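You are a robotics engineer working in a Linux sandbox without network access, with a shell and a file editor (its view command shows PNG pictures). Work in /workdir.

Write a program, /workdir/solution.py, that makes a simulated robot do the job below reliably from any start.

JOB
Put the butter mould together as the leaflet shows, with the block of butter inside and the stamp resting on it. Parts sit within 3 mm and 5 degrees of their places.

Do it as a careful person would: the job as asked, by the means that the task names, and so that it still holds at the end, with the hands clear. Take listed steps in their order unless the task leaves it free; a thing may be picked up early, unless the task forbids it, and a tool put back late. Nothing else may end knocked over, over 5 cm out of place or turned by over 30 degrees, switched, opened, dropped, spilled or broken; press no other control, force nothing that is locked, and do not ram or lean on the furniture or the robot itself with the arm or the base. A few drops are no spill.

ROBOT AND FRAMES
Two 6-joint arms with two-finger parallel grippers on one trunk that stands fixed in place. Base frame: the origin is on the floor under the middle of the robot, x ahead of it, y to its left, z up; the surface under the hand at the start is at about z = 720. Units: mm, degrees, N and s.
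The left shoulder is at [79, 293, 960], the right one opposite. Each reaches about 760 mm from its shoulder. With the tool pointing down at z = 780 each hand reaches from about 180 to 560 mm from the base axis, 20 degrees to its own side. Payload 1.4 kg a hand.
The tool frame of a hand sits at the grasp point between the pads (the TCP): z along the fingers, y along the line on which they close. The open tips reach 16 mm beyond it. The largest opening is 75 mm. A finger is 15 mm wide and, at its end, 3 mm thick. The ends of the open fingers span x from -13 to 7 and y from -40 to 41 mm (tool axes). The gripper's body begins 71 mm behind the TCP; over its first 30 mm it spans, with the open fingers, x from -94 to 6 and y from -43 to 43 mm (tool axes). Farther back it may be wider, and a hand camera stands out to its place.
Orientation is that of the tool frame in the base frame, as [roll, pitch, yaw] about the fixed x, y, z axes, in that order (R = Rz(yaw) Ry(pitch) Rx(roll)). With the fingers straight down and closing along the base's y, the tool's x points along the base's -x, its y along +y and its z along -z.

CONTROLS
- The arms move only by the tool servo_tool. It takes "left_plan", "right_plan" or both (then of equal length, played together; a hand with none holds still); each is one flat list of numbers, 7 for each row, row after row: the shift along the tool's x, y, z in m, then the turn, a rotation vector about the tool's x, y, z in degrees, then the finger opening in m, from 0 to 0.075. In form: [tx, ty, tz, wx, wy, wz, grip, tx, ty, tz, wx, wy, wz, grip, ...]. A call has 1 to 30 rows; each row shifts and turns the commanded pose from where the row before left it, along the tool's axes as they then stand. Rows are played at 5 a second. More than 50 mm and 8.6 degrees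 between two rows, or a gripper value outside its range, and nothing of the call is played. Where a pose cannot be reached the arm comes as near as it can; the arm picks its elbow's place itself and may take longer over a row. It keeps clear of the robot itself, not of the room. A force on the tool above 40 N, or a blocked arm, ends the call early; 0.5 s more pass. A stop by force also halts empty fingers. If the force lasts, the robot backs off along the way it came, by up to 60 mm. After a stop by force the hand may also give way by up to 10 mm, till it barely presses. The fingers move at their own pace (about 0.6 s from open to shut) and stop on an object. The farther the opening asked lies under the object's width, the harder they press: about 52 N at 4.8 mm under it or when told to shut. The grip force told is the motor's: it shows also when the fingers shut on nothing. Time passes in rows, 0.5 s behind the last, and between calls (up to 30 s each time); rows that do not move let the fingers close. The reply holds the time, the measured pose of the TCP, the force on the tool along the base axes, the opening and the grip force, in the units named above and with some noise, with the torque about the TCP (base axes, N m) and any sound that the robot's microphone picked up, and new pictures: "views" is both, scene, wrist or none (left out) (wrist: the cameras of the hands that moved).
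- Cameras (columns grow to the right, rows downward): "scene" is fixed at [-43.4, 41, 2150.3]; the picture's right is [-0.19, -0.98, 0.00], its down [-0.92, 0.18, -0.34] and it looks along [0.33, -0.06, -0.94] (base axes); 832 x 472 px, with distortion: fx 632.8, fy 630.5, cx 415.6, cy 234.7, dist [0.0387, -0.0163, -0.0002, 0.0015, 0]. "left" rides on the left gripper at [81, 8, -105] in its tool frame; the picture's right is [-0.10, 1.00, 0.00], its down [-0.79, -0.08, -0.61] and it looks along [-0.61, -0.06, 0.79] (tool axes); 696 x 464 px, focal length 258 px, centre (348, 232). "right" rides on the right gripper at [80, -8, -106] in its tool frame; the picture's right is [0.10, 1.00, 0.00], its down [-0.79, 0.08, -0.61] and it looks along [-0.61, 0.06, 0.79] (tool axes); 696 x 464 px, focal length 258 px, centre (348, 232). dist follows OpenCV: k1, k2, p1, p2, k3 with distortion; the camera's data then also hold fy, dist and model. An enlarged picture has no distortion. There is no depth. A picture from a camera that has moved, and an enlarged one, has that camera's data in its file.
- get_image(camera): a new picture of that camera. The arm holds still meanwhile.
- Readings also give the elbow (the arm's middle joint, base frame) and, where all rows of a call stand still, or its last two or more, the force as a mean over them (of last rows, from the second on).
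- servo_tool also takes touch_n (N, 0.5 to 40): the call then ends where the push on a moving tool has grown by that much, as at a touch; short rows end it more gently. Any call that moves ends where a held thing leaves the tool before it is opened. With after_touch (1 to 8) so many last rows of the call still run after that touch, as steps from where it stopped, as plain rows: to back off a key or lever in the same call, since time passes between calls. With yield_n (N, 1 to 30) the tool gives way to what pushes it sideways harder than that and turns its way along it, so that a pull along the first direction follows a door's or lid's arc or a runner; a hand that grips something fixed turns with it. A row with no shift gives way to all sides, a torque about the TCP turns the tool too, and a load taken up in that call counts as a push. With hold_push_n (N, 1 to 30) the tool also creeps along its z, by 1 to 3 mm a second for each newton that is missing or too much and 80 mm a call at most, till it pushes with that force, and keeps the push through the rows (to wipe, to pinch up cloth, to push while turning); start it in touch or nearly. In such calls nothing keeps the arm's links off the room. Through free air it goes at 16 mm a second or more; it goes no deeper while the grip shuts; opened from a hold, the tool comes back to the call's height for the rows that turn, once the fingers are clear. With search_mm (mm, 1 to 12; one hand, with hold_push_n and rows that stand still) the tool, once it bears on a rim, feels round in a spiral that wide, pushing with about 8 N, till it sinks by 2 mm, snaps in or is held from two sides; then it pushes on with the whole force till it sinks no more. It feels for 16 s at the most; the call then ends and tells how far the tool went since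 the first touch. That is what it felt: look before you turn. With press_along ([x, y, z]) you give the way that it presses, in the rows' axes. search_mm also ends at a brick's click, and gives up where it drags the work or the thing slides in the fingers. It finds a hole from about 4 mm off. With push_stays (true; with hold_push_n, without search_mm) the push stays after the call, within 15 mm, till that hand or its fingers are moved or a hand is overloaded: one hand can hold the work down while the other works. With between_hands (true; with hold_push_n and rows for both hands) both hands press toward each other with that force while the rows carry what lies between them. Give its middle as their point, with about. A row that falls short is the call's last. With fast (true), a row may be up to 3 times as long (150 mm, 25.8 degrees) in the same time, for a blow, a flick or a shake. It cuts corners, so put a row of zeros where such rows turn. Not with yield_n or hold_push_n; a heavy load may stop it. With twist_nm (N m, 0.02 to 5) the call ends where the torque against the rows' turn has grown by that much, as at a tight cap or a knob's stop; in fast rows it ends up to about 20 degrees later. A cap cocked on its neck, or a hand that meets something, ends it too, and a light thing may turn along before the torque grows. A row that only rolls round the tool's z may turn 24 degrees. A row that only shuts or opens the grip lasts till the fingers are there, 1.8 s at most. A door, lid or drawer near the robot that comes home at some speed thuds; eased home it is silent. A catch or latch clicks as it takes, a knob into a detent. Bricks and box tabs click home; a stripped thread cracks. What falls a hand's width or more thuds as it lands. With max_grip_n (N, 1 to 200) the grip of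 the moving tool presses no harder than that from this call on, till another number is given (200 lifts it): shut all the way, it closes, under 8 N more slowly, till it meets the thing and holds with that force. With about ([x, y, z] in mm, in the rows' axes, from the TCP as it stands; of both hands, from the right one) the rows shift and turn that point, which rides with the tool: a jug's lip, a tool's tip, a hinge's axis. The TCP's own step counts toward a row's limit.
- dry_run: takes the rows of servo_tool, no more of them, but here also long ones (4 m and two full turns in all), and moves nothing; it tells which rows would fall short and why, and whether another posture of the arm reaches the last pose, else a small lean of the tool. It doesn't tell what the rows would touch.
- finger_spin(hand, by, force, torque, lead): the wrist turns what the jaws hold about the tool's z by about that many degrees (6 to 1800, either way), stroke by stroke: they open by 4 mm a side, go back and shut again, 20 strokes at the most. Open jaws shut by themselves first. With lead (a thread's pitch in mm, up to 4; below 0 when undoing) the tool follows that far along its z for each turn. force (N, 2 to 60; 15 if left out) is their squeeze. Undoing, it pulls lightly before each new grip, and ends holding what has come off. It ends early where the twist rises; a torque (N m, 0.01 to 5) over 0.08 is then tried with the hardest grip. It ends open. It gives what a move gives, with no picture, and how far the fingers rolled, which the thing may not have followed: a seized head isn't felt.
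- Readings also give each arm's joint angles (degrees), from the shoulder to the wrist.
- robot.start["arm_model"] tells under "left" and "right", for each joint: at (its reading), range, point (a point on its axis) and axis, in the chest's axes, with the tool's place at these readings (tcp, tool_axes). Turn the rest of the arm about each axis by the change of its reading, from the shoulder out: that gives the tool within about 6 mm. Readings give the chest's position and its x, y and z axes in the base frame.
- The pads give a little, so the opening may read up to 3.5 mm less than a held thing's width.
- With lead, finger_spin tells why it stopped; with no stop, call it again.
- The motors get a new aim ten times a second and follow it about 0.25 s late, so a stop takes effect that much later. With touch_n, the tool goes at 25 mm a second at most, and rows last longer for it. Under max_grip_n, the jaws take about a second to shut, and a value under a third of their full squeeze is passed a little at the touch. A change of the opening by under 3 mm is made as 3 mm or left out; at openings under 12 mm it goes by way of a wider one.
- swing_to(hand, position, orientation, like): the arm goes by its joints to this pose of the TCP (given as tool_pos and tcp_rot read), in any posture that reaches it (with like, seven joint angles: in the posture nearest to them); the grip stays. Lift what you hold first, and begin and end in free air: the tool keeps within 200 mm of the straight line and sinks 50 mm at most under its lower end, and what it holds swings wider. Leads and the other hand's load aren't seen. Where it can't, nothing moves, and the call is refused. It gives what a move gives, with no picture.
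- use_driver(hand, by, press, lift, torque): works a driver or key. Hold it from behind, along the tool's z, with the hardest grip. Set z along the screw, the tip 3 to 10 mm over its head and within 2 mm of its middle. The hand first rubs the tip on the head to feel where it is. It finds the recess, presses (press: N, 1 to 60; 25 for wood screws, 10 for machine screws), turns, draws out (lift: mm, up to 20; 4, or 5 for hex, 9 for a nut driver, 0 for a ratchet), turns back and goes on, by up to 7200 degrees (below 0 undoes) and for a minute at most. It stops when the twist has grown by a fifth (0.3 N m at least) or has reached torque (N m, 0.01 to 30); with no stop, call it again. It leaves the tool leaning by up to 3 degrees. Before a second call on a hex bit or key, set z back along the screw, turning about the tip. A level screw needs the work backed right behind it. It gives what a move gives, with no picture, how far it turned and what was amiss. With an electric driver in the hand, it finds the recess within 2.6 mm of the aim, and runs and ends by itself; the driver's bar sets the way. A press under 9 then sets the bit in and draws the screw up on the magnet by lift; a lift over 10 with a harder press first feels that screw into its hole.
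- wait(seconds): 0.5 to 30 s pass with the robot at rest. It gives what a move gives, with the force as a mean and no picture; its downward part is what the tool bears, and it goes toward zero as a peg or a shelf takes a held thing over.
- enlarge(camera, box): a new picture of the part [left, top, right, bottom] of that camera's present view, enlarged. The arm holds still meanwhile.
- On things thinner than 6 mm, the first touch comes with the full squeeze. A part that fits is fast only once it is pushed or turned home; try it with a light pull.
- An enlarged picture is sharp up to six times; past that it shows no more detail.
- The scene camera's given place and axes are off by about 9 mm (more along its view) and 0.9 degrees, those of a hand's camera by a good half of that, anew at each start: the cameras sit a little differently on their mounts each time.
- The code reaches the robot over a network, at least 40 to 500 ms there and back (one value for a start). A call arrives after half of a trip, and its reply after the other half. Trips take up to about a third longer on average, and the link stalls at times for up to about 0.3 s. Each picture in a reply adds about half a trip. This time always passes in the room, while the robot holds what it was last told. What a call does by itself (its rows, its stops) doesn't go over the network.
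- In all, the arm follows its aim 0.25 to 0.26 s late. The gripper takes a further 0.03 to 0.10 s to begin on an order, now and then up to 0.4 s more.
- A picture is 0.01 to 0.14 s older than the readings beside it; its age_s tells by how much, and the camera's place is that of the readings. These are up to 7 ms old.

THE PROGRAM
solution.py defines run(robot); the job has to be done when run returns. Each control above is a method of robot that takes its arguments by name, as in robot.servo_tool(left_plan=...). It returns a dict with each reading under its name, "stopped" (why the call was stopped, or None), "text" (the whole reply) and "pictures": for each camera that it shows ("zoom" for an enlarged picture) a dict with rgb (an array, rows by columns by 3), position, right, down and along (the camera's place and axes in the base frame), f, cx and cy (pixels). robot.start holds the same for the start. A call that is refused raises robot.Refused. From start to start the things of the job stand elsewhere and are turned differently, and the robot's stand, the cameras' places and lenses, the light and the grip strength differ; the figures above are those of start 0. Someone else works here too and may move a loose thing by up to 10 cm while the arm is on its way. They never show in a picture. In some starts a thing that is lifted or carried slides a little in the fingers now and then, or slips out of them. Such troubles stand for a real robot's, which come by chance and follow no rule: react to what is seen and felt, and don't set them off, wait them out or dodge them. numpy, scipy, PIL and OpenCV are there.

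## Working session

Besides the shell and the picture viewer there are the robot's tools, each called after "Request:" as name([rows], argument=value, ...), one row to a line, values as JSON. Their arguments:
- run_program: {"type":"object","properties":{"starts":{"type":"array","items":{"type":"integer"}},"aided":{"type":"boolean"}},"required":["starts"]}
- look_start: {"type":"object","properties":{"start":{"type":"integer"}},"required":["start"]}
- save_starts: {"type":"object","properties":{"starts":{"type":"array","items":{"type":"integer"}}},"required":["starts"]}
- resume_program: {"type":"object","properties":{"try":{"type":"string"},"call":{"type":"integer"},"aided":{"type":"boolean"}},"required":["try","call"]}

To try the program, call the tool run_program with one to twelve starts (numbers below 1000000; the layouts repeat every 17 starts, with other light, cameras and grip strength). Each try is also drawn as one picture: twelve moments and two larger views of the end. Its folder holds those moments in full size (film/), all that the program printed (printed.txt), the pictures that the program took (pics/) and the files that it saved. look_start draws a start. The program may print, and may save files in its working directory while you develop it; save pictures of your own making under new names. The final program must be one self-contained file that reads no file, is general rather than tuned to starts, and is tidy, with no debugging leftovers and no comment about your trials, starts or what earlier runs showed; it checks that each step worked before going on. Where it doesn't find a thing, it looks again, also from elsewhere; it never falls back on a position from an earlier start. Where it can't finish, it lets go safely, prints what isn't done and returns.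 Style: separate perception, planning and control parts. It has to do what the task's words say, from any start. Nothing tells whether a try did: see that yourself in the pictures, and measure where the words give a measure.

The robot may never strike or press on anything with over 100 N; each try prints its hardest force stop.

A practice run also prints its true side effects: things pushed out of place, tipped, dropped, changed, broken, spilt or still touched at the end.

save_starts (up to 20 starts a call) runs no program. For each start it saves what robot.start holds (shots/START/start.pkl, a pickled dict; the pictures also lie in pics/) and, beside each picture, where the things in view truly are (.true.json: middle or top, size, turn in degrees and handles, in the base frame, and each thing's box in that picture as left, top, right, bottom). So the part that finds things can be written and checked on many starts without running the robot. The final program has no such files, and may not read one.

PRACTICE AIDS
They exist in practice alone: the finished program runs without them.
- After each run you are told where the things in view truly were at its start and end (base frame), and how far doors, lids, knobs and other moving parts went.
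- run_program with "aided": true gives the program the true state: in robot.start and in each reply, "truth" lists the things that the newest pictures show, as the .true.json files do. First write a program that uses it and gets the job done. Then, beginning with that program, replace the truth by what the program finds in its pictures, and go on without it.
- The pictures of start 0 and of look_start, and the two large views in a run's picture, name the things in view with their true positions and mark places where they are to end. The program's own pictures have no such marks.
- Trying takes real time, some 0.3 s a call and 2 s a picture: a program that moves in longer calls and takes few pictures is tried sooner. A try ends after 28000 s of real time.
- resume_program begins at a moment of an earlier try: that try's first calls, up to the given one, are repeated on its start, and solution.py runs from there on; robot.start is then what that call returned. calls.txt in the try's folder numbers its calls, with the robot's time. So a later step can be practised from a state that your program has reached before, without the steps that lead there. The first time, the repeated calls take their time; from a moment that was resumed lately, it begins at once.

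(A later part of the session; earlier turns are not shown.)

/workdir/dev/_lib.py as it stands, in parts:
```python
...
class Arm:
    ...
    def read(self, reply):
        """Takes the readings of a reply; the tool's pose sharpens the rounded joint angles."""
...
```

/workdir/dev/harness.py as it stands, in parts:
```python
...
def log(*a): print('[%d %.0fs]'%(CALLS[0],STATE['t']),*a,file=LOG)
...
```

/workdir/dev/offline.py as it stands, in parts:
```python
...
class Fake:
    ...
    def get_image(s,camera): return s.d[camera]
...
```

```bash
cd /workdir && grep -l "MODES" /tmp/*.py dev/*.py runs/04[567]*/*.py 2>/dev/null | head; for f in $(grep -l "MODES *=" /tmp/*.py dev/*.py runs/046_start0/*.py runs/047_start1/*.py 2>/dev/null); do echo "== $f"; grep -B14 -A6 "MODES *=" $f | cut -c1-260; done; for s in 046_start0 046_start10 046_start1 046_start2 046_start3 046_start5 047_start1; do echo "-- $s"; tail -4 runs/$s/trials.txt | cut -c1-220; done; ls runs/045*/printed.txt; cat dev/t_grip.py | tail -20
```

```text
dev/t_grip3.py
runs/045_start1/solution.py
runs/045_start2/solution.py
runs/045_start3/solution.py
runs/045_start4/solution.py
runs/045_start5/solution.py
runs/045_start6/solution.py
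runs/045_start7/solution.py
runs/045_start8/solution.py
runs/045_start9/solution.py
== runs/046_start0/solution.py
    def rows(op,f=200,n=3,note=True):
        t=arm.reply['time_s']; w0=arm.width; arm.opening=op; arm._play([arm.aim]*n,max_grip_n=f)
        if note: out.append('%.1f>%.2f@%g:%.1f/%.1f%s(%.1f)'%(w0,op,f,arm.width,arm.squeeze,'!' if arm.reply['stopped'] else '',arm.reply['time_s']-t))
    def rel(aim,d=0.3): return arm.width-round(arm.width-aim)+d
    F=[]
    for k in range(TRIALS):
        MODES[mode](rows,rel,arm); F.append(arm.squeeze); bad=arm.squeeze<0.5*2.3*(49.6-arm.width)-0.4; rows(75,200,1,False); out.append('\n')
        if bad: break
    open('trials.txt','w').write(' '.join(out))
    print('mode',mode,'trials',k+1,'BROKEN' if bad else 'ok','F',np.percentile(F,[0,10,50,90,100]),'stops',sum('!' in o for o in out)); S.rise(side)


KEYS={-43.4: 'A', 335.2: 'B', 327.3: 'C', 85.1: 'D', 251.0: 'E', 232.2: 'F', 169.7: 'A', 289.8: 'B', 233.7: 'C', 113.0: 'D', -356.9: 'E', 109.7: 'F'}
TRIALS=50
MODES=dict(A=lambda r,rel,a:r(48.45),B=lambda r,rel,a:r(rel(47.6),200,1),C=lambda r,rel,a:r(47.3,10,6),D=lambda r,rel,a:r(0,10,6),E=lambda r,rel,a:r(0,6,6),
  F=lambda r,rel,a:[r(rel(x,0.2),200,1) for x in (57,54,51,47.6)])
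== runs/047_start1/solution.py
    F=[]; home=w.hands[side].pose; rng=np.random.default_rng(1)
    for k in range(TRIALS):
        if k%3==2:
            try: S._glide(side,[home@shift(y=rng.uniform(-3,3))@turn('z',rng.uniform(-4,4))@turn('x',rng.uniform(-3,3))],6)
            except Mishap: pass
        if k==1: MODES[mode](rows,rel,arm); robot.wait(seconds=30); robot.wait(seconds=30); rows(arm.opening,int(mode[1:])); rows(75,200,1,False)
        MODES[mode](rows,rel,arm); F.append(arm.squeeze); bad=arm.squeeze<0.5*2.3*(49.6-arm.width)-0.4; rows(75,200,1,False); out.append('\n')
        if bad: break
    open('trials.txt','w').write(' '.join(out))
    print('mode',mode,'trials',k+1,'BROKEN' if bad else 'ok','F',np.percentile(F,[0,10,50,90,100]),'stops',sum('!' in o for o in out)); S.rise(side)


KEYS={-43.4: 'D10', -356.9: 'D10', 73.6: 'D10', 455.8: 'D10', 138.4: 'D10', 350.8: 'D10', 289.8: 'D8', 335.2: 'D8', 327.3: 'D8', 251.0: 'D12', 232.2: 'D12', 169.7: 'D12'}
TRIALS=100; MAXCALLS=900
MODES={'D%d'%f:(lambda r,rel,a,f=f:r(0,f,1)) for f in (8,10,12)}
-- 046_start0
 74.9>48.45@200:47.5/4.3(1.7) 
 74.9>48.45@200:47.5/5.7(1.8) 
 74.9>48.45@200:48.6/3.0(1.5) 
 74.5>48.45@200:48.2/0.1(1.7) 
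-- 046_start10
 74.9>0.00@6:46.9/8.9(3.6) 
 74.9>0.00@6:47.8/4.9(3.8) 
 74.9>0.00@6:47.8/4.7(3.7) 
 74.9>0.00@6:43.8/3.9(4.0) 
-- 046_start1
 74.5>47.80@200:48.4/3.5(1.3) 
 74.9>48.20@200:48.4/2.8(1.3) 
 74.5>47.80@200:48.4/3.3(1.4) 
 74.9>48.20@200:48.4/2.6(1.4) 
-- 046_start2
 74.9>47.30@10:47.6/6.5!(2.6) 
 74.9>47.30@10:47.6/6.5!(2.7) 
 74.9>47.30@10:47.6/5.5(3.6) 
 74.5>47.30@10:47.2/8.0!(2.5) 
-- 046_start3
 75.0>0.00@10:47.3/6.5(3.7) 
 75.0>0.00@10:47.3/7.1(3.4) 
 75.0>0.00@10:46.5/9.9(3.7) 
 74.6>0.00@10:47.1/8.2(3.5) 
-- 046_start5
 74.7>56.90@200:56.7/0.1(1.1) 56.7>53.90@200:53.9/0.1(1.4) 53.9>51.10@200:50.8/0.1(0.9) 50.8>48.00@200:48.4/2.9(0.9) 
 75.0>57.20@200:57.0/0.0(1.1) 57.0>54.20@200:53.9/0.1(1.4) 53.9>51.10@200:51.1/0.0(0.9) 51.1>47.30@200:48.0/4.4(1.4) 
 75.0>57.20@200:57.0/0.1(1.1) 57.0>54.20@200:53.9/0.0(0.9) 53.9>51.10@200:50.8/0.1(1.4) 50.8>48.00@200:48.4/3.0(0.9) 
 75.0>57.20@200:57.0/0.1(1.1) 57.0>54.20@200:53.9/0.1(1.4) 53.9>51.10@200:51.1/0.0(0.9) 51.1>47.30@200:48.0/5.4(1.4) 
-- 047_start1
 74.9>0.00@8:47.2/7.6(3.0) 
 74.9>0.00@8:47.2/7.4(2.7) 
 74.9>0.00@8:47.6/8.3(3.1) 
 74.5>0.00@8:47.6/8.6(2.7) 
runs/045_start1/printed.txt
runs/045_start2/printed.txt
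runs/045_start3/printed.txt
runs/045_start4/printed.txt
runs/045_start5/printed.txt
runs/045_start6/printed.txt
runs/045_start7/printed.txt
runs/045_start8/printed.txt
runs/045_start9/printed.txt
        return '%.1f/%.1f'%(arm.width,arm.reply[side+'_grasp_force'])
    g=Skills._grip
    def grip(s,side,opening,force=200.):
        if opening>0: return rows(opening,200)
        home=w.hands[side].pose; o=[]
        def seq(ops):
            arm.read(arm.robot.servo_tool(**{side+'_plan':[x for op in ops for x in (0,0,0,0,0,0,op/1e3)]})); arm.opening=ops[-1]
            return '%.1f/%.1f'%(arm.width,arm.reply[side+'_grasp_force'])
        for k in range(16):
            top=seq((75,68,73,75))[:4]
            if k%2: S._glide(side,[home@shift(y=(4,-4)[k//2%2])@turn('x',(0,6,-6)[k%3])@turn('z',(0,5,0,-5,0)[k%5])],6)
            o.append(top+'>'+seq((48.45,)*3))
        print(*o)
        seq((75,68,73,75)); S._glide(side,[home],6); print(seq((49.45,)*3))
        S._glide(side,[shift(z=30)@w.hands[side].pose],6); print('lifted',rows(arm.opening))
        S._glide(side,[shift(x=60,z=60)@w.hands[side].pose,w.hands[side].pose],30); print('moved',rows(arm.opening))
        raise Stop()
    Skills._grip=grip
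    try: S.take(c)
    except (Stop,Mishap) as e: print(e)
```

```bash
cd /workdir && python3 - <<'EOF'
import glob,re
for d in sorted(glob.glob('runs/04[89]_*')+glob.glob('runs/05[38]_*')):
    try: L=open(d+'/log.txt').read()
    except: continue
    C=[l.split() for l in open(d+'/calls.txt')]; C={int(c[0]):(float(c[1]),c[3]) for c in C if c[0].isdigit()}
    for m in re.finditer(r'\[(\d+) \d+s\]\s+taken, width (4\d\.\d) N (\S+)',L):
        n=int(m[1]); k=n
        while C[k][1]!='servo_tool': k-=1
        j=k
        while C[j][1]=='servo_tool': j-=1
        full=re.search(r'taken, width 1\d\.\d N (\S+)',L)[1]
        print(d[5:],m[2],m[3],'full',full,[round(C[i][0]-C[i-1][0],1) for i in range(j+1,k)],'trip %.1f'%(C[j][0]-C[j-1][0]))
EOF
```

```text
048_start200 47.0 7.6 full 50.8 [3.4, 1.3] trip 0.1
048_start201 46.9 8.0 full 60.2 [3.2, 1.2] trip 0.0
048_start202 47.6 5.6 full 57.3 [3.3, 1.3] trip 0.2
048_start203 47.0 8.4 full 52.7 [3.6, 1.3] trip 0.3
048_start204 47.1 7.2 full 52.1 [2.8, 1.2] trip 0.1
048_start205 47.1 7.8 full 50.6 [2.9, 1.2] trip 0.3
048_start206 47.1 7.4 full 50.7 [3.4, 1.2] trip 0.1
048_start207 47.2 7.9 full 51.0 [3.1, 1.3] trip 0.3
048_start208 47.1 7.8 full 55.4 [3.6, 1.5] trip 0.4
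048_start209 47.0 6.9 full 57.3 [3.2, 1.4] trip 0.4
048_start210 46.8 8.3 full 59.6 [3.4, 1.3] trip 0.2
048_start211 47.0 7.4 full 51.0 [3.3, 1.2] trip 0.1
049_start200 47.0 7.3 full 50.9 [3.4, 1.3] trip 0.1
049_start212 47.0 7.4 full 53.0 [3.1, 1.2] trip 0.2
049_start213 46.7 9.8 full 52.8 [3.0, 1.2] trip 0.1
049_start214 47.0 8.5 full 57.6 [3.0, 1.4] trip 0.3
049_start216 47.2 7.2 full 53.7 [3.2, 1.5] trip 0.3
049_start218 46.9 8.2 full 59.8 [2.9, 1.2] trip 0.0
049_start219 47.2 8.9 full 57.0 [3.1, 1.7] trip 0.1
049_start220 47.2 6.7 full 51.9 [3.2, 1.2] trip 0.1
049_start221 47.5 5.9 full 52.2 [3.1, 1.1] trip 0.0
049_start223 46.6 8.9 full 51.0 [3.2, 1.3] trip 0.2
049_start234 46.9 7.6 full 51.3 [2.9, 1.1] trip 0.1
053_start1012 47.0 7.7 full 53.4 [3.0, 1.3] trip 0.1
053_start1013 47.0 8.8 full 57.9 [3.1, 1.3] trip 0.1
053_start1014 45.8 12.4 full 58.4 [3.4, 1.4] trip 0.2
053_start1015 47.0 7.9 full 53.9 [4.1, 1.5] trip 0.4
053_start1016 46.9 9.1 full 50.6 [3.5, 1.2] trip 0.0
053_start1017 46.0 12.2 full 59.9 [3.2, 1.2] trip 0.1
053_start1022 47.0 7.7 full 51.0 [2.8, 1.1] trip 0.1
053_start1027 47.2 7.6 full 50.9 [3.6, 1.5] trip 0.3
053_start1028 47.1 8.1 full 52.8 [3.2, 1.2] trip 0.1
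053_start1033 47.1 7.1 full 50.9 [3.3, 1.5] trip 0.4
053_start1039 46.8 8.9 full 51.0 [3.4, 1.4] trip 0.4
058_start1040 47.1 6.9 full 51.4 [3.6, 1.4] trip 0.3
058_start1041 45.6 7.8 full 55.2 [3.6, 1.2] trip 0.0
058_start1042 45.8 9.1 full 57.2 [3.6, 1.1] trip 0.0
058_start1043 45.6 8.7 full 60.1 [3.6, 1.2] trip 0.2
058_start1044 46.8 9.6 full 51.3 [3.2, 1.3] trip 0.2
058_start1045 47.1 8.0 full 53.0 [3.2, 1.4] trip 0.2
058_start1049 47.0 7.4 full 53.7 [3.3, 1.2] trip 0.0
058_start1050 47.2 7.3 full 50.3 [3.4, 1.3] trip 0.2
058_start1052 47.7 5.0 full 57.0 [3.1, 1.3] trip 0.2
058_start1053 47.0 7.6 full 52.1 [3.8, 1.6] trip 0.5
058_start1056 46.6 9.1 full 51.2 [3.1, 1.2] trip 0.1
```

```bash
cd /workdir && ls runs/046_start0 | grep -v "ov_\|state_\|fit_"; grep -l -i "broken" runs/*/*.txt runs/*/*.json 2>/dev/null | head; cat runs/046_start0/trials.txt | tr '\n' ' ' | sed 's/48.45@200//g'; echo; cat runs/046_start6/trials.txt | tr '\n' ' ' | sed 's/48.45@200//g'; echo; grep STOP runs/046_start0/log.txt | head -3;  grep STOP runs/046_start2/log.txt | head -2; cat runs/046_start10/trials.txt | tr '\n' ' '; echo; for s in 1 2 3; do cat runs/045_start$s/printed.txt | cut -c1-600; done; grep -A8 "^MODES" runs/045_start1/solution.py | cut -c1-250
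```

```text
calls.txt
film
film.png
log.txt
printed.txt
solution.py
trials.txt
runs/046_start0/printed.txt
runs/046_start10/printed.txt
74.9>:47.5/5.1(2.1)   74.9>:48.6/2.6(1.5)   74.5>:47.5/5.1(2.1)   74.9>:47.5/5.5(2.2)   74.9>:48.6/2.7!(1.3)   74.5>:47.5/5.1(1.7)   74.9>:47.5/4.8(1.7)   74.9>:47.5/5.3(1.7)   74.9>:48.6/3.1(1.6)   74.5>:47.5/5.0(1.7)   74.9>:47.5/5.1(1.7)   74.5>:47.2/7.0(1.5)   74.9>:48.6/2.5(1.6)   74.5>:47.5/4.9(1.8)   74.9>:47.5/5.6(1.5)   74.9>:48.6/2.7!(1.3)   74.5>:47.5/4.9(1.7)   74.9>:47.5/5.9(1.7)   74.9>:48.6/3.1(1.6)   74.5>:47.5/5.5(1.7)   74.9>:47.5/5.1(2.1)   74.5>:47.5/5.4!(1.3)   74.9>:47.5/5.0(1.7)   74.9>:47.5/5.7(1.7)   74.9>:48.6/2.6!(1.3)   74.5>:47.5/5.4(1.8)   74.9>:47.5/4.6(1.7)   74.9>:47.5/4.9(1.8)   74.5>:47.5/4.4(1.7)   74.9>:47.5/5.4(1.7)   74.5>:47.5/6.3(1.8)   74.9>:48.6/2.2!(1.3)   74.5>:47.5/4.7(1.7)   74.9>:47.5/4.5(1.7)   74.9>:47.5/4.3(1.7)   74.9>:47.5/5.7(1.8)   74.9>:48.6/3.0(1.5)   74.5>:48.2/0.1(1.7)  
75.0>:48.5/3.2(2.0)   75.0>:48.5/3.1(1.5)   75.0>:48.5/2.3(1.5)   75.0>:48.5/3.3(1.5)   75.0>:48.5/3.2(1.6)   75.0>:48.5/2.2(1.5)   75.0>:48.5/2.7(1.6)   75.0>:48.5/3.2(1.5)   75.0>:48.5/2.5(1.5)   75.0>:48.5/2.6(1.6)   75.0>:48.5/3.1(1.5)   75.0>:48.5/2.4(1.5)   75.0>:48.5/2.8(1.6)   75.0>:48.5/2.4(1.5)   75.0>:48.5/2.5(1.5)   75.0>:48.5/2.6(1.5)   75.0>:48.5/3.0(1.5)   75.0>:48.5/3.2(1.5)   75.0>:48.5/2.4(1.5)   75.0>:48.5/3.1(1.5)   75.0>:48.5/3.2(1.5)   75.0>:48.5/2.6(1.5)   75.0>:48.5/2.5(1.5)   75.0>:48.5/2.9(1.5)   75.0>:48.5/3.0(1.6)   75.0>:48.5/2.8(1.5)   75.0>:48.5/3.1(1.6)   75.0>:48.5/2.6(1.5)   75.0>:48.5/2.8(1.5)   75.0>:48.5/3.6!(1.1)   75.0>:48.5/3.3(1.5)   75.0>:48.5/3.2(1.6)   75.0>:48.5/3.3(1.5)   75.0>:48.5/3.1(1.6)   75.0>:48.5/3.1(1.5)   75.0>:48.5/3.0(1.5)   75.0>:48.5/3.1(1.5)   75.0>:48.5/3.0(1.6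)   75.0>:48.5/3.3(1.6)   75.0>:48.5/3.6(1.5)   75.0>:48.5/3.0(1.5)   75.0>:48.5/2.4(1.6)   75.0>:48.5/3.0(1.5)   75.0>:48.5/3.0(1.5)   75.0>:48.5/3.1(1.6)   75.0>:48.5/3.1(1.5)   75.0>:48.5/2.8(1.6)   75.0>:48.5/2.6(1.5)   75.0>:48.5/2.8(1.5)   75.0>:48.5/2.7(1.5)  
[37 54s] STOP servo_tool stopped in row 3 (right hand): the held thing left the tool; the commanded pose is now the measured one []
[59 84s] STOP servo_tool stopped in row 3 (right hand): the held thing left the tool; the commanded pose is now the measured one []
[71 101s] STOP servo_tool stopped in row 2 (right hand): the held thing left the tool; the commanded pose is now the measured one []
[29 37s] STOP servo_tool stopped in row 4 (right hand): the held thing left the tool; the commanded pose is now the measured one []
[31 40s] STOP servo_tool stopped in row 4 (right hand): the held thing left the tool; the commanded pose is now the measured one []
74.9>0.00@6:46.7/9.2(4.3)   74.9>0.00@6:46.9/8.8(3.5)   74.9>0.00@6:46.9/7.8(3.9)   74.9>0.00@6:46.9/8.7(3.7)   74.9>0.00@6:47.0/8.5(3.5)   75.0>0.00@6:47.8/4.7(3.7)   74.9>0.00@6:47.8/4.6(3.7)   74.9>0.00@6:47.7/5.1(3.7)   74.7>0.00@6:47.7/5.0(3.7)   74.7>0.00@6:46.7/8.4(3.7)   74.9>0.00@6:47.8/4.5(3.8)   74.9>0.00@6:46.9/8.8(3.7)   74.9>0.00@6:46.9/8.5(3.7)   74.9>0.00@6:47.8/4.6(3.8)   74.9>0.00@6:47.8/4.6(3.7)   74.9>0.00@6:46.7/8.8(3.5)   74.9>0.00@6:46.9/8.4(3.9)   74.9>0.00@6:46.9/8.6(3.7)   74.9>0.00@6:46.9/8.7(3.9)   74.9>0.00@6:46.9/8.2(3.9)   74.9>0.00@6:46.9/8.3(4.0)   74.9>0.00@6:46.9/8.7(3.5)   74.9>0.00@6:46.9/8.8(3.6)   74.9>0.00@6:46.9/8.9(3.6)   74.9>0.00@6:47.8/4.9(3.8)   74.9>0.00@6:47.8/4.7(3.7)   74.9>0.00@6:43.8/3.9(4.0)  
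mode 0 48.45@200>47.6/5.4 75@200>74.5/0.0 47.45@200>47.2/6.4!
lifted 47.2 6.9
down 47.6 6.9
75@200>74.9/0.1 48.45@200>48.8/3.5 75@200>74.5/0.0
mode 1 48.45@200>48.4/2.5! 75@200>74.5/0.1 46.45@200>46.4/0.0!
lifted 46.4 0.0
down 46.4 0.2
75@200>74.5/0.0 48.45@200>48.8/0.4 75@200>74.5/0.0
mode 2 48.45@200>48.5/2.8! 75@200>74.5/0.1 0@200>27.6/40.1
lifted 22.0 45.1
down 22.0 45.0
75@200>75.0/0.0 48.45@200>48.0/0.0 75@200>75.0/0.0
MODES={0:[(48.45,),(75,),(47.45,)],1:[(48.45,),(75,),(46.45,)],2:[(48.45,),(75,),(0,)],3:[(48.45,),(75,),(0,4.5,8)],
       4:[(48.45,),(0,4.5,8)],5:[(48.45,),(45,4.5,8)],6:[(48.45,),(75,)]*10+[(48.45,)],7:[(48.45,),(75,),(0,15,8)],8:[(51,),(0,4,8)]}


KEYS={335.2: 0, 327.3: 1, 85.1: 2, 251.0: 3, 232.2: 4, 169.7: 5, 289.8: 6, 233.7: 7, 113.0: 8}
```

```bash
cd /workdir && for s in 4 5 6 7 8 9; do cat runs/045_start$s/printed.txt | cut -c1-400; done; ls -d runs/04[0-4]* | tr '\n' ' '; python3 - <<'EOF'
import re,glob,collections
for d in sorted(glob.glob('/workdir/runs/047_*')):
    t=open(d+'/trials.txt').read()
    m=re.findall(r'([\d.]+)>0.00@(\d+):([\d.]+)/([\d.]+)!?\(([\d.]+)\)',t)
    print(d[-7:],m[0][1],sorted(collections.Counter(x[2] for x in m).items())[:7],[x for x in m if float(x[0])<60])
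EOF
```

```text
mode 3 48.45@200>48.4/2.9! 75@200>74.5/0.1 0@4.5>48.4/3.8
lifted 48.4 3.5
down 48.4 3.6
75@200>74.9/0.1 48.45@200>48.8/3.1! 75@200>74.5/0.0
mode 4 48.45@200>49.0/1.9 0@4.5>46.2/7.5
lifted 46.2 7.9
down 46.2 8.2
75@200>75.0/0.1 48.45@200>48.4/2.2 75@200>75.0/0.1
mode 5 48.45@200>48.5/2.7 45@4.5>48.5/2.5
lifted 48.5 2.7
down 48.5 3.0
75@200>74.5/0.1 48.45@200>47.6/4.9 75@200>74.8/0.0
mode 6 48.45@200>47.9/4.4 75@200>74.9/0.0 48.45@200>47.9/5.4 75@200>74.9/0.1 48.45@200>47.5/5.9 75@200>74.9/0.2 48.45@200>48.6/2.7! 75@200>74.5/0.0 48.45@200>47.9/5.6 75@200>74.9/0.1 48.45@200>47.5/5.9 75@200>74.9/0.1 48.45@200>48.6/2.5! 75@200>74.5/0.1 48.45@200>47.9/4.6! 75@200>74.9/0.0 48.45@200>47.5/6.0 75@200>74.9/0.0 48.45@200>48.6/2.8 75@200>74.5/0.1 48.45@200>47.5/6.0
lifted 47.5 6.4
down 47.5 5.9
75@200>74.9/0.1 48.45@200>48.6/3.3! 75@200>74.5/0.0
mode 7 48.45@200>48.5/2.9 75@200>74.5/0.1 0@15>46.1/11.8
lifted 46.1 11.6
down 46.1 11.2
75@200>75.0/0.0 48.45@200>48.4/2.5 75@200>75.0/0.0
mode 8 51@200>51.1/0.1 0@4>48.6/2.6
lifted 47.5 5.5
down 48.2 5.9
75@200>74.9/0.0 48.45@200>48.6/3.3! 75@200>74.5/0.0
runs/040_start48 runs/041_start48 runs/042_start48 runs/043_start52 runs/044_start120 runs/044_start121 runs/044_start122 runs/044_start123 runs/044_start124 runs/044_start125 runs/044_start126 runs/044_start127 runs/044_start128 runs/044_start129 runs/044_start130 runs/044_start131 _start0 10 [('46.4', 3), ('46.8', 16), ('47.2', 39), ('47.5', 37), ('47.9', 7)] [('47.2', '10', '47.2', '6.6', '62.8')]
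_start1 8 [('46.8', 7), ('47.2', 30), ('47.6', 35), ('48.0', 16), ('48.4', 9), ('48.8', 4), ('49.1', 1)] [('47.2', '8', '47.2', '7.5', '63.3')]
start10 10 [('46.6', 1), ('46.7', 1), ('46.9', 3), ('47.0', 35), ('47.2', 26), ('47.4', 14), ('47.5', 4)] [('47.2', '10', '47.2', '7.0', '62.8')]
start12 10 [('46.7', 1), ('47.0', 15), ('47.3', 46), ('47.6', 23), ('47.8', 3), ('48.1', 10), ('48.4', 3)] [('47.3', '10', '47.3', '6.4', '62.4')]
start13 10 [('45.4', 10), ('45.6', 11), ('45.8', 19), ('45.9', 6), ('46.0', 15), ('46.4', 11), ('46.6', 6)] [('47.1', '10', '47.1', '6.3', '62.4')]
start14 10 [('46.5', 1), ('46.6', 4), ('46.8', 6), ('46.9', 8), ('47.0', 37), ('47.2', 14), ('47.3', 13)] [('47.2', '10', '47.0', '6.9', '62.4')]
start15 10 [('46.5', 1), ('46.7', 2), ('46.9', 11), ('47.1', 36), ('47.3', 26), ('47.5', 6), ('47.7', 6)] [('47.3', '10', '47.1', '6.5', '63.6')]
start16 8 [('46.7', 4), ('46.9', 6), ('47.1', 10), ('47.3', 16), ('47.5', 13), ('47.7', 13), ('47.9', 7)] [('47.1', '8', '47.1', '7.4', '62.7')]
_start2 8 [('46.4', 2), ('46.8', 17), ('47.2', 39), ('47.6', 32), ('48.0', 8), ('48.4', 2), ('48.8', 1)] [('47.6', '8', '47.6', '6.2', '62.2')]
_start4 12 [('45.2', 2), ('45.6', 29), ('46.0', 19), ('46.4', 29), ('46.8', 5), ('47.2', 4), ('47.6', 7)] [('46.4', '12', '46.4', '11.0', '63.0')]
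_start5 12 [('45.9', 8), ('46.2', 18), ('46.5', 13), ('46.8', 5), ('47.1', 13), ('47.4', 17), ('47.7', 19)] [('46.2', '12', '46.2', '12.1', '62.7')]
_start6 12 [('45.8', 6), ('46.0', 41), ('46.2', 12), ('46.5', 7), ('46.7', 4), ('46.9', 2), ('47.1', 6)] [('46.0', '12', '46.0', '11.7', '62.9')]
```

```bash
cd /workdir && python3 - <<'EOF'
import re,glob,collections
for d in ('047_start1','047_start2','047_start16','047_start0','047_start13'):
    t=open('runs/'+d+'/trials.txt').read()
    m=re.findall(r'([\d.]+)>0.00@(\d+):([\d.]+)/([\d.]+)!?\(([\d.]+)\)',t)
    print(d,m[0][1],' '.join('%s/%s(%s)'%x[2:] for x in m[:45]))
    print('   odd:',' '.join('%s/%s(%s)'%x[2:] for x in m if abs(float(x[3])-2.9*(49.7-float(x[2])))>3))
EOF
```

```text
047_start1 8 47.6/6.3(3.6) 47.2/7.6(2.8) 47.2/7.5(63.3) 47.2/7.3(3.1) 48.4/14.9(2.7) 48.0/8.7(3.4) 47.6/12.8(2.7) 48.8/5.5(2.9) 48.4/5.0(2.9) 47.6/8.7(2.7) 47.2/7.7(2.8) 47.2/8.2(3.2) 47.2/7.9(3.1) 47.6/8.0(2.7) 47.2/8.2(3.2) 47.2/7.0(2.7) 47.6/7.6(2.7) 47.6/7.2(2.7) 47.2/8.7(2.8) 47.6/12.3(2.8) 48.8/5.0(2.9) 48.4/5.3(2.9) 48.4/4.8(3.0) 47.6/8.3(2.7) 47.6/8.8(3.4) 48.0/8.3(2.9) 48.0/9.3(2.8) 47.6/8.3(3.1) 46.8/9.8(2.9) 46.8/8.7(3.2) 47.2/7.0(3.1) 48.4/14.8(2.7) 47.6/12.8(2.8) 48.0/8.7(2.7) 47.2/8.4(3.4) 47.6/8.3(2.8) 47.6/7.7(2.8) 48.4/8.3(3.5) 48.0/8.7(2.9) 48.0/8.8(2.7) 46.8/9.0(2.9) 47.2/8.5(3.0) 46.8/9.6(3.0) 47.2/9.1(3.4) 47.6/8.2(2.7)
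   odd: 48.4/14.9(2.7) 48.0/8.7(3.4) 47.6/12.8(2.7) 47.6/12.3(2.8) 48.0/8.3(2.9) 48.0/9.3(2.8) 48.4/14.8(2.7) 47.6/12.8(2.8) 48.0/8.7(2.7) 48.4/8.3(3.5) 48.0/8.7(2.9) 48.0/8.8(2.7) 48.0/13.0(2.8) 48.8/5.7(3.0) 48.0/8.1(2.6) 47.6/9.2(2.7) 48.4/14.1(2.7) 48.0/8.3(3.5) 48.4/13.8(2.7) 48.0/8.9(3.5) 48.0/8.8(3.4) 48.0/8.0(2.7) 48.0/12.8(2.7) 48.0/8.2(2.7) 48.8/7.2(3.1) 48.4/12.8(2.7) 49.1/5.1(2.7)
047_start2 8 47.2/7.4(2.9) 47.6/5.6(2.7) 47.6/6.2(62.2) 47.2/8.3(2.8) 47.6/7.7(2.8) 47.2/8.9(2.4) 47.6/7.9(2.4) 47.6/6.8(2.7) 46.8/8.9(2.5) 47.2/8.4(2.8) 47.2/7.2(2.4) 47.2/7.5(2.4) 47.2/7.5(2.7) 47.2/7.2(2.7) 47.6/5.0(2.5) 46.4/13.2(2.6) 47.6/5.7(2.4) 46.8/9.5(3.1) 46.8/9.5(3.1) 47.2/8.4(3.1) 47.2/6.9(2.7) 47.6/6.1(2.6) 47.6/5.8(2.5) 47.2/6.5(3.1) 47.2/7.8(2.5) 47.6/7.7(2.3) 47.6/7.8(2.8) 48.0/6.6(3.2) 47.2/8.5(2.5) 46.8/8.2(2.5) 47.6/5.6(2.6) 47.6/6.9(2.8) 47.6/7.4(2.4) 48.4/5.2(2.5) 47.2/7.4(2.7) 47.2/7.6(2.8) 47.2/7.2(2.4) 48.0/8.5(2.4) 48.0/6.5(3.2) 47.6/7.8(2.6) 47.2/7.6(2.3) 47.2/7.0(2.7) 47.2/7.2(2.4) 47.6/8.1(2.4) 47.6/6.9(2.7)
   odd: 46.4/13.2(2.6) 48.0/8.5(2.4) 46.8/14.7(2.8) 48.4/8.0(2.4) 49.5/5.4(2.6) 48.8/7.5(2.3) 46.4/12.6(2.6)
047_start16 8 46.7/10.3(3.7) 47.1/7.5(2.5) 47.1/7.4(62.7) 47.5/5.6(2.7) 48.6/6.7(2.7) 48.1/13.6(2.5) 47.7/12.2(2.5) 46.9/9.2(3.3) 46.7/9.1(3.2) 46.9/7.5(2.9) 47.1/8.6(3.2) 48.1/8.8(3.1) 48.8/6.1(3.2) 51.3/4.5(2.5) 50.2/7.2(2.3) 50.0/6.3(2.7) 49.0/6.9(2.7) 48.1/12.8(2.5) 48.3/8.9(3.1) 47.3/8.6(2.5) 47.7/5.6(2.7) 46.7/8.8(3.3) 46.9/9.2(3.2) 47.3/8.2(3.0) 47.5/6.6(2.5) 48.5/5.5(2.7) 48.5/5.6(2.7) 47.7/13.4(2.5) 47.7/9.2(3.3) 47.9/8.0(2.5) 48.8/5.4(2.7) 47.7/7.8(2.5) 47.3/8.5(2.7) 47.3/8.6(2.5) 47.3/6.1(2.6) 47.3/6.0(2.5) 47.1/7.1(2.9) 48.1/8.3(2.9) 48.1/8.5(3.2) 47.9/13.2(2.6) 47.5/8.8(3.2) 47.5/8.2(2.5) 47.5/7.7(2.6) 47.5/8.3(2.5) 47.3/7.5(2.9)
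   odd: 48.6/6.7(2.7) 48.1/13.6(2.5) 47.7/12.2(2.5) 48.1/8.8(3.1) 48.8/6.1(3.2) 51.3/4.5(2.5) 50.2/7.2(2.3) 50.0/6.3(2.7) 49.0/6.9(2.7) 48.1/12.8(2.5) 48.3/8.9(3.1) 47.7/13.4(2.5) 47.7/9.2(3.3) 48.1/8.3(2.9) 48.1/8.5(3.2) 47.9/13.2(2.6) 48.1/8.4(2.5) 47.9/8.6(2.5) 47.3/13.1(2.5) 48.5/7.0(2.7) 48.3/14.5(2.5) 48.1/8.0(2.9) 47.3/12.9(2.5) 49.8/5.6(2.6) 49.0/7.8(2.9) 48.5/12.8(2.5) 48.1/8.7(2.7) 48.1/7.7(2.5)
047_start0 10 46.8/8.7(3.4) 47.2/6.4(2.7) 47.2/6.6(62.8) 47.2/6.3(2.6) 47.9/6.4(2.6) 47.2/8.4(3.0) 47.2/7.4(2.9) 47.9/6.5(2.7) 46.8/8.4(3.0) 47.2/6.8(2.8) 46.8/9.3(2.7) 47.2/8.5(2.9) 47.5/6.2(2.7) 46.8/7.6(2.5) 46.8/9.2(3.0) 46.8/9.5(2.9) 46.8/9.1(2.7) 47.2/7.8(2.9) 47.5/6.1(2.6) 46.8/8.0(3.0) 47.2/7.8(2.9) 47.2/7.0(2.9) 47.2/7.3(2.9) 47.2/7.7(2.6) 47.2/8.0(2.9) 47.5/8.4(2.9) 47.5/7.9(2.5) 47.2/9.3(2.8) 47.2/7.1(2.6) 47.5/5.4(2.7) 46.8/7.7(2.9) 47.5/8.1(2.9) 47.2/9.9(2.9) 47.9/6.1(2.6) 46.8/8.8(3.0) 47.2/8.0(2.9) 47.5/6.6(2.9) 47.9/8.4(2.5) 47.5/9.0(2.7) 47.9/8.7(2.6) 47.2/6.8(2.6) 47.5/5.8(2.7) 46.4/10.1(2.7) 47.2/8.9(2.7) 47.2/9.9(3.2)
   odd: 47.9/8.4(2.5) 47.9/8.7(2.6) 46.4/15.0(2.8)
047_start13 10 46.4/14.6(2.8) 47.1/6.2(2.5) 47.1/6.3(62.4) 47.1/5.9(2.8) 47.2/7.1(2.4) 47.1/11.7(2.4) 46.9/7.9(2.4) 47.5/7.6(2.8) 47.1/8.8(2.8) 47.2/7.0(2.8) 47.2/6.3(2.6) 47.1/6.1(2.4) 47.2/6.4(3.0) 46.4/8.8(3.4) 46.0/10.1(2.6) 46.0/9.3(3.2) 46.4/8.5(2.8) 46.0/10.3(2.6) 45.8/14.9(2.6) 47.1/7.9(2.8) 47.2/5.9(2.4) 47.1/6.8(2.8) 45.8/14.6(2.6) 46.8/6.3(2.4) 45.8/14.6(2.6) 46.9/7.9(2.9) 46.8/8.1(3.2) 46.6/8.4(2.8) 46.0/8.3(2.8) 45.8/9.6(2.6) 45.8/10.1(2.6) 46.4/8.6(2.8) 46.6/7.8(3.3) 46.4/9.2(2.8) 45.8/9.9(2.6) 45.8/9.8(2.5) 45.6/14.4(2.6) 46.8/15.9(2.6) 47.4/6.3(2.4) 46.9/8.4(3.3) 46.0/7.4(2.8) 45.6/9.9(2.6) 45.6/10.5(2.6) 46.6/7.3(2.7) 46.0/10.4(3.5)
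   odd: 46.4/14.6(2.8) 47.1/11.7(2.4) 45.8/14.9(2.6) 45.8/14.6(2.6) 45.8/14.6(2.6) 46.8/15.9(2.6) 46.0/7.4(2.8) 45.9/14.3(2.6) 46.6/5.6(2.5) 45.4/9.3(2.5) 45.9/7.9(2.8) 46.4/6.5(2.8) 45.4/9.3(2.6) 45.4/9.2(2.6)
```

```bash
cd /workdir && cat > solution.py <<'EOF'
def run(robot):
    def show(r,n=''): print(n,r.get('time_s'),r.get('right_grip_width'),r.get('right_grasp_force'),r.get('right_contact_force'),r.get('right_tool_pos'),r.get('stopped'),[(k,r[k]) for k in r if 'sound' in k or 'heard' in k])
    show(robot.start)
    for i in range(3): show(robot.servo_tool(right_plan=[0,0,0,0,0,0,0.0]*3,max_grip_n=8))
    show(robot.servo_tool(right_plan=[0,0,0,0,0,0,0.075]*3,max_grip_n=200))
    r=robot.dry_run(right_plan=[0,0,0,0,0,0,0.075]); print(list(r))
    r=robot.get_image(camera='right'); print(list(r))
EOF
```

```text
(no output)
```

Request:
resume_program(try="058_start1048", call=348)

```text
start 1048: the program ran to its end; ended at 697 s after 6 calls; force stops 0; side effects: bm butter broken; picture: runs/059_start1048/film.png
truly, at the start (base frame, mm): butter mould base middle [530.0, -120.0, 731.0], turned -121.0 degrees; grooved side board middle [691.0, 196.0, 763.0], turned -68.0 degrees; dark end board middle [497.0, 141.0, 758.0], turned -91.0 degrees; grooved side board middle [617.0, 165.0, 763.0], turned -68.0 degrees; dark end board middle [498.0, 201.0, 758.0], turned -91.0 degrees; mould hoop middle [605.0, -445.0, 728.0], turned -83.0 degrees; block of cold butter middle [358.0, -274.0, 743.0], turned 87.0 degrees; butter stamp middle [475.0, -516.0, 749.0], turned -91.0 degrees; butter slab middle [444.0, -338.0, 725.0], turned -92.0 degrees; short board rack middle [498.0, 171.0, 732.0], turned -1.0 degrees
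truly, at the end (base frame, mm): butter mould base middle [465.0, -42.0, 731.0], turned -103.0 degrees; grooved side board middle [432.0, -35.0, 767.0], turned 77.0 degrees; dark end board middle [453.0, -93.0, 772.0], turned -103.0 degrees; grooved side board middle [497.0, -50.0, 767.0], turned -103.0 degrees; dark end board middle [476.0, 9.0, 772.0], turned -103.0 degrees; mould hoop middle [464.0, -42.0, 794.0], turned -103.0 degrees; block of cold butter middle [359.0, -274.0, 743.0], turned 87.0 degrees; butter stamp middle [475.0, -516.0, 749.0], turned -91.0 degrees; butter slab middle [444.0, -338.0, 725.0], turned -92.0 degrees; short board rack middle [498.0, 171.0, 732.0], turned -1.0 degrees
 688.5 74.8 0.1 [0.5, 0.6, 1.1] [358.5, -277.8, 768.0] None []
 692.3 43.4 18.1 [0.3, 0.1, 1.0] [357.2, -277.5, 766.5] None []
 694.0 41.2 9.1 [0.2, -0.3, 1.8] [357.3, -277.6, 766.5] None []
 695.2 41.2 8.4 [-0.4, -0.8, 2.4] [357.3, -277.6, 766.5] None []
 696.6 75.0 0.1 [-0.2, -0.6, 1.0] [357.4, -277.6, 766.5] None []
['stopped', 'text', 'every row is in reach', 'pictures']
['stopped', 'text', 'taken', 'pictures']
```

```bash
cd /workdir && cat > solution.py <<'EOF'
import numpy as np
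def run(robot):
    out=open('t.txt','w')
    def rows(op,f=200,n=1):
        r=robot.servo_tool(right_plan=[0,0,0,0,0,0,op/1000]*n,max_grip_n=f)
        return r['right_grip_width']
    for a,f,n in ((75,200,1),(54,200,1),(54,200,3),(54,25,1)):
        o=[]
        for op in np.arange(46.5,49.01,0.2):
            w=rows(a); x=rows(op,f,n); y=rows(op,f,1)
            o.append('%.1f>%.1f:%+.1f%s'%(w,op,x-op,'' if abs(x-y)<0.05 else '(%+.1f)'%(y-op)))
        print(a,f,n,*o,file=out)
EOF
```

```text
(no output)
```

Request:
run_program(starts=[0,6,10,1048], aided=true)

```text
start 0: the program ran to its end; ended at 171 s after 156 calls; force stops 0; side effects: none; picture: runs/060_start0/film.png
truly, at the start (base frame, mm): butter mould base middle [416.0, -8.0, 731.0], turned -6.0 degrees; grooved side board middle [656.0, 289.0, 763.0], turned -67.0 degrees; dark end board middle [369.0, 131.0, 758.0], turned -116.0 degrees; grooved side board middle [582.0, 258.0, 763.0], turned -67.0 degrees; dark end board middle [395.0, 185.0, 758.0], turned -116.0 degrees; mould hoop middle [563.0, -204.0, 728.0], turned -105.0 degrees; block of cold butter middle [334.0, -241.0, 753.0], turned 93.0 degrees; butter stamp middle [504.0, -473.0, 749.0], turned 121.0 degrees; short board rack middle [382.0, 158.0, 732.0], turned -26.0 degrees; butter slab middle [358.0, -213.0, 725.0], turned -100.0 degrees; long board rack middle [619.0, 273.0, 732.0], turned -67.0 degrees
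truly, at the end (base frame, mm): butter mould base middle [416.0, -8.0, 731.0], turned -6.0 degrees; grooved side board middle [656.0, 289.0, 763.0], turned -67.0 degrees; dark end board middle [369.0, 131.0, 758.0], turned -116.0 degrees; grooved side board middle [582.0, 258.0, 763.0], turned -67.0 degrees; dark end board middle [395.0, 185.0, 758.0], turned -116.0 degrees; mould hoop middle [563.0, -204.0, 728.0], turned -105.0 degrees; block of cold butter middle [334.0, -241.0, 753.0], turned 93.0 degrees; butter stamp middle [504.0, -473.0, 749.0], turned 121.0 degrees; short board rack middle [382.0, 158.0, 732.0], turned -26.0 degrees; butter slab middle [358.0, -213.0, 725.0], turned -100.0 degrees; long board rack middle [619.0, 273.0, 732.0], turned -67.0 degrees

start 6: the program ran to its end; ended at 168 s after 156 calls; force stops 0; side effects: none; picture: runs/060_start6/film.png
truly, at the start (base frame, mm): butter mould base middle [443.0, 58.0, 731.0], turned 149.0 degrees; grooved side board middle [688.0, 313.0, 763.0], turned -77.0 degrees; dark end board middle [322.0, 254.0, 758.0], turned -93.0 degrees; grooved side board middle [610.0, 295.0, 763.0], turned -77.0 degrees; dark end board middle [325.0, 314.0, 758.0], turned -93.0 degrees; mould hoop middle [344.0, -379.0, 728.0], turned -69.0 degrees; block of cold butter middle [590.0, -128.0, 743.0], turned 140.0 degrees; butter stamp middle [550.0, -258.0, 749.0], turned 62.0 degrees; short board rack middle [323.0, 284.0, 732.0], turned -3.0 degrees; butter slab middle [349.0, -198.0, 725.0], turned -93.0 degrees; long board rack middle [649.0, 304.0, 732.0], turned -77.0 degrees
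truly, at the end (base frame, mm): butter mould base middle [443.0, 58.0, 731.0], turned 149.0 degrees; grooved side board middle [688.0, 313.0, 763.0], turned -77.0 degrees; dark end board middle [322.0, 254.0, 758.0], turned -93.0 degrees; grooved side board middle [610.0, 295.0, 763.0], turned -77.0 degrees; dark end board middle [325.0, 314.0, 758.0], turned -93.0 degrees; mould hoop middle [344.0, -379.0, 728.0], turned -69.0 degrees; block of cold butter middle [590.0, -128.0, 743.0], turned 140.0 degrees; butter stamp middle [550.0, -258.0, 749.0], turned 62.0 degrees; short board rack middle [323.0, 284.0, 732.0], turned -3.0 degrees; butter slab middle [349.0, -198.0, 725.0], turned -93.0 degrees; long board rack middle [649.0, 304.0, 732.0], turned -77.0 degrees

start 10: the program ran to its end; ended at 168 s after 156 calls; force stops 0; side effects: none; picture: runs/060_start10/film.png
truly, at the start (base frame, mm): butter mould base middle [456.0, 2.0, 731.0], turned -119.0 degrees; grooved side board middle [535.0, 302.0, 763.0], turned -85.0 degrees; dark end board middle [351.0, 225.0, 758.0], turned -82.0 degrees; grooved side board middle [455.0, 296.0, 763.0], turned -85.0 degrees; dark end board middle [343.0, 284.0, 758.0], turned -82.0 degrees; mould hoop middle [490.0, -351.0, 728.0], turned 87.0 degrees; block of cold butter middle [346.0, -190.0, 753.0], turned 8.0 degrees; butter stamp middle [300.0, -522.0, 749.0], turned -165.0 degrees; butter slab middle [337.0, -236.0, 725.0], turned -89.0 degrees; short board rack middle [347.0, 255.0, 732.0], turned 8.0 degrees; long board rack middle [495.0, 299.0, 732.0], turned -85.0 degrees
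truly, at the end (base frame, mm): butter mould base middle [456.0, 2.0, 731.0], turned -119.0 degrees; grooved side board middle [535.0, 302.0, 763.0], turned -85.0 degrees; dark end board middle [351.0, 225.0, 758.0], turned -82.0 degrees; grooved side board middle [455.0, 296.0, 763.0], turned -85.0 degrees; dark end board middle [343.0, 284.0, 758.0], turned -82.0 degrees; mould hoop middle [490.0, -351.0, 728.0], turned 87.0 degrees; block of cold butter middle [346.0, -190.0, 753.0], turned 8.0 degrees; butter stamp middle [300.0, -522.0, 749.0], turned -165.0 degrees; butter slab middle [337.0, -236.0, 725.0], turned -89.0 degrees; short board rack middle [347.0, 255.0, 732.0], turned 8.0 degrees; long board rack middle [495.0, 299.0, 732.0], turned -85.0 degrees

start 1048: the program ran to its end; ended at 150 s after 156 calls; force stops 0; side effects: none; picture: runs/060_start1048/film.png
truly, at the start (base frame, mm): butter mould base middle [530.0, -120.0, 731.0], turned -121.0 degrees; grooved side board middle [691.0, 196.0, 763.0], turned -68.0 degrees; dark end board middle [497.0, 141.0, 758.0], turned -91.0 degrees; grooved side board middle [617.0, 165.0, 763.0], turned -68.0 degrees; dark end board middle [498.0, 201.0, 758.0], turned -91.0 degrees; mould hoop middle [605.0, -445.0, 728.0], turned -83.0 degrees; block of cold butter middle [358.0, -274.0, 743.0], turned 87.0 degrees; butter stamp middle [475.0, -516.0, 749.0], turned -91.0 degrees; butter slab middle [444.0, -338.0, 725.0], turned -92.0 degrees; short board rack middle [498.0, 171.0, 732.0], turned -1.0 degrees
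truly, at the end (base frame, mm): butter mould base middle [530.0, -120.0, 731.0], turned -121.0 degrees; grooved side board middle [691.0, 196.0, 763.0], turned -68.0 degrees; dark end board middle [497.0, 141.0, 758.0], turned -91.0 degrees; grooved side board middle [617.0, 165.0, 763.0], turned -68.0 degrees; dark end board middle [498.0, 201.0, 758.0], turned -91.0 degrees; mould hoop middle [605.0, -445.0, 728.0], turned -83.0 degrees; block of cold butter middle [358.0, -274.0, 743.0], turned 87.0 degrees; butter stamp middle [475.0, -516.0, 749.0], turned -91.0 degrees; butter slab middle [444.0, -338.0, 725.0], turned -92.0 degrees; short board rack middle [498.0, 171.0, 732.0], turned -1.0 degrees
```

```bash
cd /workdir && for d in runs/060*; do echo $d; cat $d/t.txt; done
```

```text
runs/060_start0
75 200 1 74.9>46.5:+0.7 74.9>46.7:+0.5 74.9>46.9:+0.3 74.9>47.1:+0.1 74.9>47.3:-0.1 74.9>47.5:-0.3 74.9>47.7:+0.2 74.9>47.9:-0.0 74.9>48.1:-0.2 74.9>48.3:-0.4 74.9>48.5:+0.5 74.9>48.7:+0.3 74.9>48.9:+0.1
54 200 1 54.0>46.5:+0.7 54.0>46.7:+0.5 54.0>46.9:+0.3 54.0>47.1:+0.1 54.0>47.3:-0.1 54.0>47.5:-0.3 54.0>47.7:+0.2 54.0>47.9:-0.0 54.0>48.1:-0.2 54.0>48.3:-0.4 54.0>48.5:+0.5 54.0>48.7:+0.3 54.0>48.9:+0.1
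54 200 3 54.0>46.5:+0.7 54.0>46.7:+0.5 54.0>46.9:+0.3 54.0>47.1:+0.1 54.0>47.3:-0.1 54.0>47.5:-0.3 54.0>47.7:+0.2 54.0>47.9:-0.0 54.0>48.1:-0.2 54.0>48.3:-0.4 54.0>48.5:+0.5 54.0>48.7:+0.3 54.0>48.9:+0.1
54 25 1 54.0>46.5:-0.4 54.4>46.7:+0.1 54.0>46.9:-0.1 54.0>47.1:-1.0 54.0>47.3:+0.2 54.4>47.5:-1.1 54.4>47.7:+1.6 54.4>47.9:+1.4 54.4>48.1:+1.2 54.4>48.3:+1.0 54.4>48.5:+0.8 54.4>48.7:+0.6 54.4>48.9:+0.4
runs/060_start10
75 200 1 75.0>46.5:+0.5 75.0>46.7:+0.3 75.0>46.9:+0.1 75.0>47.1:-0.1 75.0>47.3:-0.3 75.0>47.5:-0.5 75.0>47.7:+0.3 75.0>47.9:+0.1 75.0>48.1:-0.1 75.0>48.3:-0.3 75.0>48.5:+0.5 75.0>48.7:+0.3 75.0>48.9:+0.1
54 200 1 54.1>46.5:+0.5 54.1>46.7:+0.3 54.1>46.9:+0.1 54.1>47.1:-0.1 54.1>47.3:-0.3 54.1>47.5:-0.5 54.1>47.7:+0.3 54.1>47.9:+0.1 54.1>48.1:-0.1 54.1>48.3:-0.3 54.1>48.5:+0.5 54.1>48.7:+0.3 54.1>48.9:+0.1
54 200 3 54.1>46.5:+0.5 54.1>46.7:+0.3 54.1>46.9:+0.1 54.1>47.1:-0.1 54.1>47.3:-0.3 54.1>47.5:-0.5 54.1>47.7:+0.3 54.1>47.9:+0.1 54.1>48.1:-0.1 54.1>48.3:-0.3 54.1>48.5:+0.5 54.1>48.7:+0.3 54.1>48.9:+0.1
54 25 1 54.1>46.5:+0.4 53.9>46.7:+0.2 53.9>46.9:-0.0 53.9>47.1:-0.4 53.8>47.3:+2.5(-0.6) 53.8>47.5:-0.1 54.4>47.7:-0.3 54.4>47.9:-0.5 54.4>48.1:-0.1 54.1>48.3:+1.6 54.1>48.5:+1.4 54.1>48.7:+1.2 54.1>48.9:+0.5
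runs/060_start1048
75 200 1 75.0>46.5:+0.5 75.0>46.7:+0.3 75.0>46.9:+0.1 75.0>47.1:-0.1 75.0>47.3:-0.3 75.0>47.5:-0.5 75.0>47.7:+0.2 75.0>47.9:-0.0 75.0>48.1:-0.2 75.0>48.3:-0.4 75.0>48.5:+0.5 75.0>48.7:+0.3 75.0>48.9:+0.1
54 200 1 54.0>46.5:+0.5 54.0>46.7:+0.3 54.0>46.9:+0.1 54.0>47.1:-0.1 54.0>47.3:-0.3 54.0>47.5:-0.5 54.0>47.7:+0.2 54.0>47.9:-0.0 54.0>48.1:-0.2 54.0>48.3:-0.4 54.0>48.5:+0.5 54.0>48.7:+0.3 54.0>48.9:+0.1
54 200 3 54.0>46.5:+0.5 54.0>46.7:+0.3 54.0>46.9:+0.1 54.0>47.1:-0.1 54.0>47.3:-0.3 54.0>47.5:-0.5 54.0>47.7:+0.2 54.0>47.9:-0.0 54.0>48.1:-0.2 54.0>48.3:-0.4 54.0>48.5:+0.5 54.0>48.7:+0.3 54.0>48.9:+0.1
54 25 1 54.0>46.5:+0.5 54.0>46.7:+0.3 54.0>46.9:+0.1 54.0>47.1:-0.3 53.8>47.3:-0.5 53.8>47.5:+0.1 53.5>47.7:-1.2 53.5>47.9:+1.7 53.5>48.1:+1.5 53.5>48.3:+1.3 53.5>48.5:+1.1 53.5>48.7:+0.9 53.5>48.9:-0.5
runs/060_start6
75 200 1 75.0>46.5:+0.4 75.0>46.7:+0.2 75.0>46.9:-0.0 75.0>47.1:-0.2 75.0>47.3:-0.4 75.0>47.5:-0.6 75.0>47.7:+0.4 75.0>47.9:+0.2 75.0>48.1:-0.0 75.0>48.3:-0.2 75.0>48.5:+0.5 75.0>48.7:+0.3 75.0>48.9:+0.1
54 200 1 54.1>46.5:+0.4 54.1>46.7:+0.2 54.1>46.9:-0.0 54.1>47.1:-0.2 54.1>47.3:-0.4 54.1>47.5:-0.6 54.1>47.7:+0.4 54.1>47.9:+0.2 54.1>48.1:-0.0 54.1>48.3:-0.2 54.1>48.5:+0.5 54.1>48.7:+0.3 54.1>48.9:+0.1
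54 200 3 54.1>46.5:+0.4 54.1>46.7:+0.2 54.1>46.9:-0.0 54.1>47.1:-0.2 54.1>47.3:-0.4 54.1>47.5:-0.6 54.1>47.7:+0.4 54.1>47.9:+0.2 54.1>48.1:-0.0 54.1>48.3:-0.2 54.1>48.5:+0.5 54.1>48.7:+0.3 54.1>48.9:+0.1
54 25 1 54.1>46.5:+0.2 53.6>46.7:+0.2 53.8>46.9:-0.0 53.8>47.1:-0.2 54.1>47.3:-0.2 54.1>47.5:-0.1 54.3>47.7:-0.3 54.3>47.9:-0.5 54.3>48.1:-0.7 54.3>48.3:-0.9 54.3>48.5:+1.9 54.3>48.7:+1.7 54.3>48.9:-0.6
```

```bash
cd /workdir && cat > solution.py <<'EOF'
import numpy as np
def run(robot):
    out=open('t.txt','w',buffering=1); S={'t':robot.start['time_s']}; rng=np.random.default_rng(0)
    def rows(op,f=200,n=1,dz=0):
        r=robot.servo_tool(right_plan=[0,0,dz,0,0,0,op/1000]*n,max_grip_n=f); dt=r['time_s']-S['t']; S['t']=r['time_s']; S['w']=r['right_grip_width']
        return '%.1f/%.1f%s(%.1f)'%(r['right_grip_width'],r['right_grasp_force'],'!' if r['stopped'] else '',dt)
    for ask in (48.2,48.0,47.8,48.45):
        for k in range(12):
            rows(70); rows(rng.uniform(60,64),25); a=rows(53)
            print(ask,a,rows(ask),rows(ask,n=3),rows(ask,n=3),file=out)
EOF
```

```text
(no output)
```

Request:
resume_program(try="058_start1048", call=348)

```text
start 1048: the program ran to its end; ended at 1001 s after 288 calls; force stops 0; side effects: bm butter broken; picture: runs/061_start1048/film.png
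truly, at the start (base frame, mm): butter mould base middle [530.0, -120.0, 731.0], turned -121.0 degrees; grooved side board middle [691.0, 196.0, 763.0], turned -68.0 degrees; dark end board middle [497.0, 141.0, 758.0], turned -91.0 degrees; grooved side board middle [617.0, 165.0, 763.0], turned -68.0 degrees; dark end board middle [498.0, 201.0, 758.0], turned -91.0 degrees; mould hoop middle [605.0, -445.0, 728.0], turned -83.0 degrees; block of cold butter middle [358.0, -274.0, 743.0], turned 87.0 degrees; butter stamp middle [475.0, -516.0, 749.0], turned -91.0 degrees; butter slab middle [444.0, -338.0, 725.0], turned -92.0 degrees; short board rack middle [498.0, 171.0, 732.0], turned -1.0 degrees
truly, at the end (base frame, mm): butter mould base middle [465.0, -42.0, 731.0], turned -103.0 degrees; grooved side board middle [432.0, -35.0, 767.0], turned 77.0 degrees; dark end board middle [453.0, -93.0, 772.0], turned -103.0 degrees; grooved side board middle [497.0, -50.0, 767.0], turned -103.0 degrees; dark end board middle [476.0, 9.0, 772.0], turned -103.0 degrees; mould hoop middle [464.0, -42.0, 794.0], turned -103.0 degrees; block of cold butter middle [359.0, -274.0, 743.0], turned 87.0 degrees; butter stamp middle [475.0, -516.0, 749.0], turned -91.0 degrees; butter slab middle [444.0, -338.0, 725.0], turned -92.0 degrees; short board rack middle [498.0, 171.0, 732.0], turned -1.0 degrees
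```

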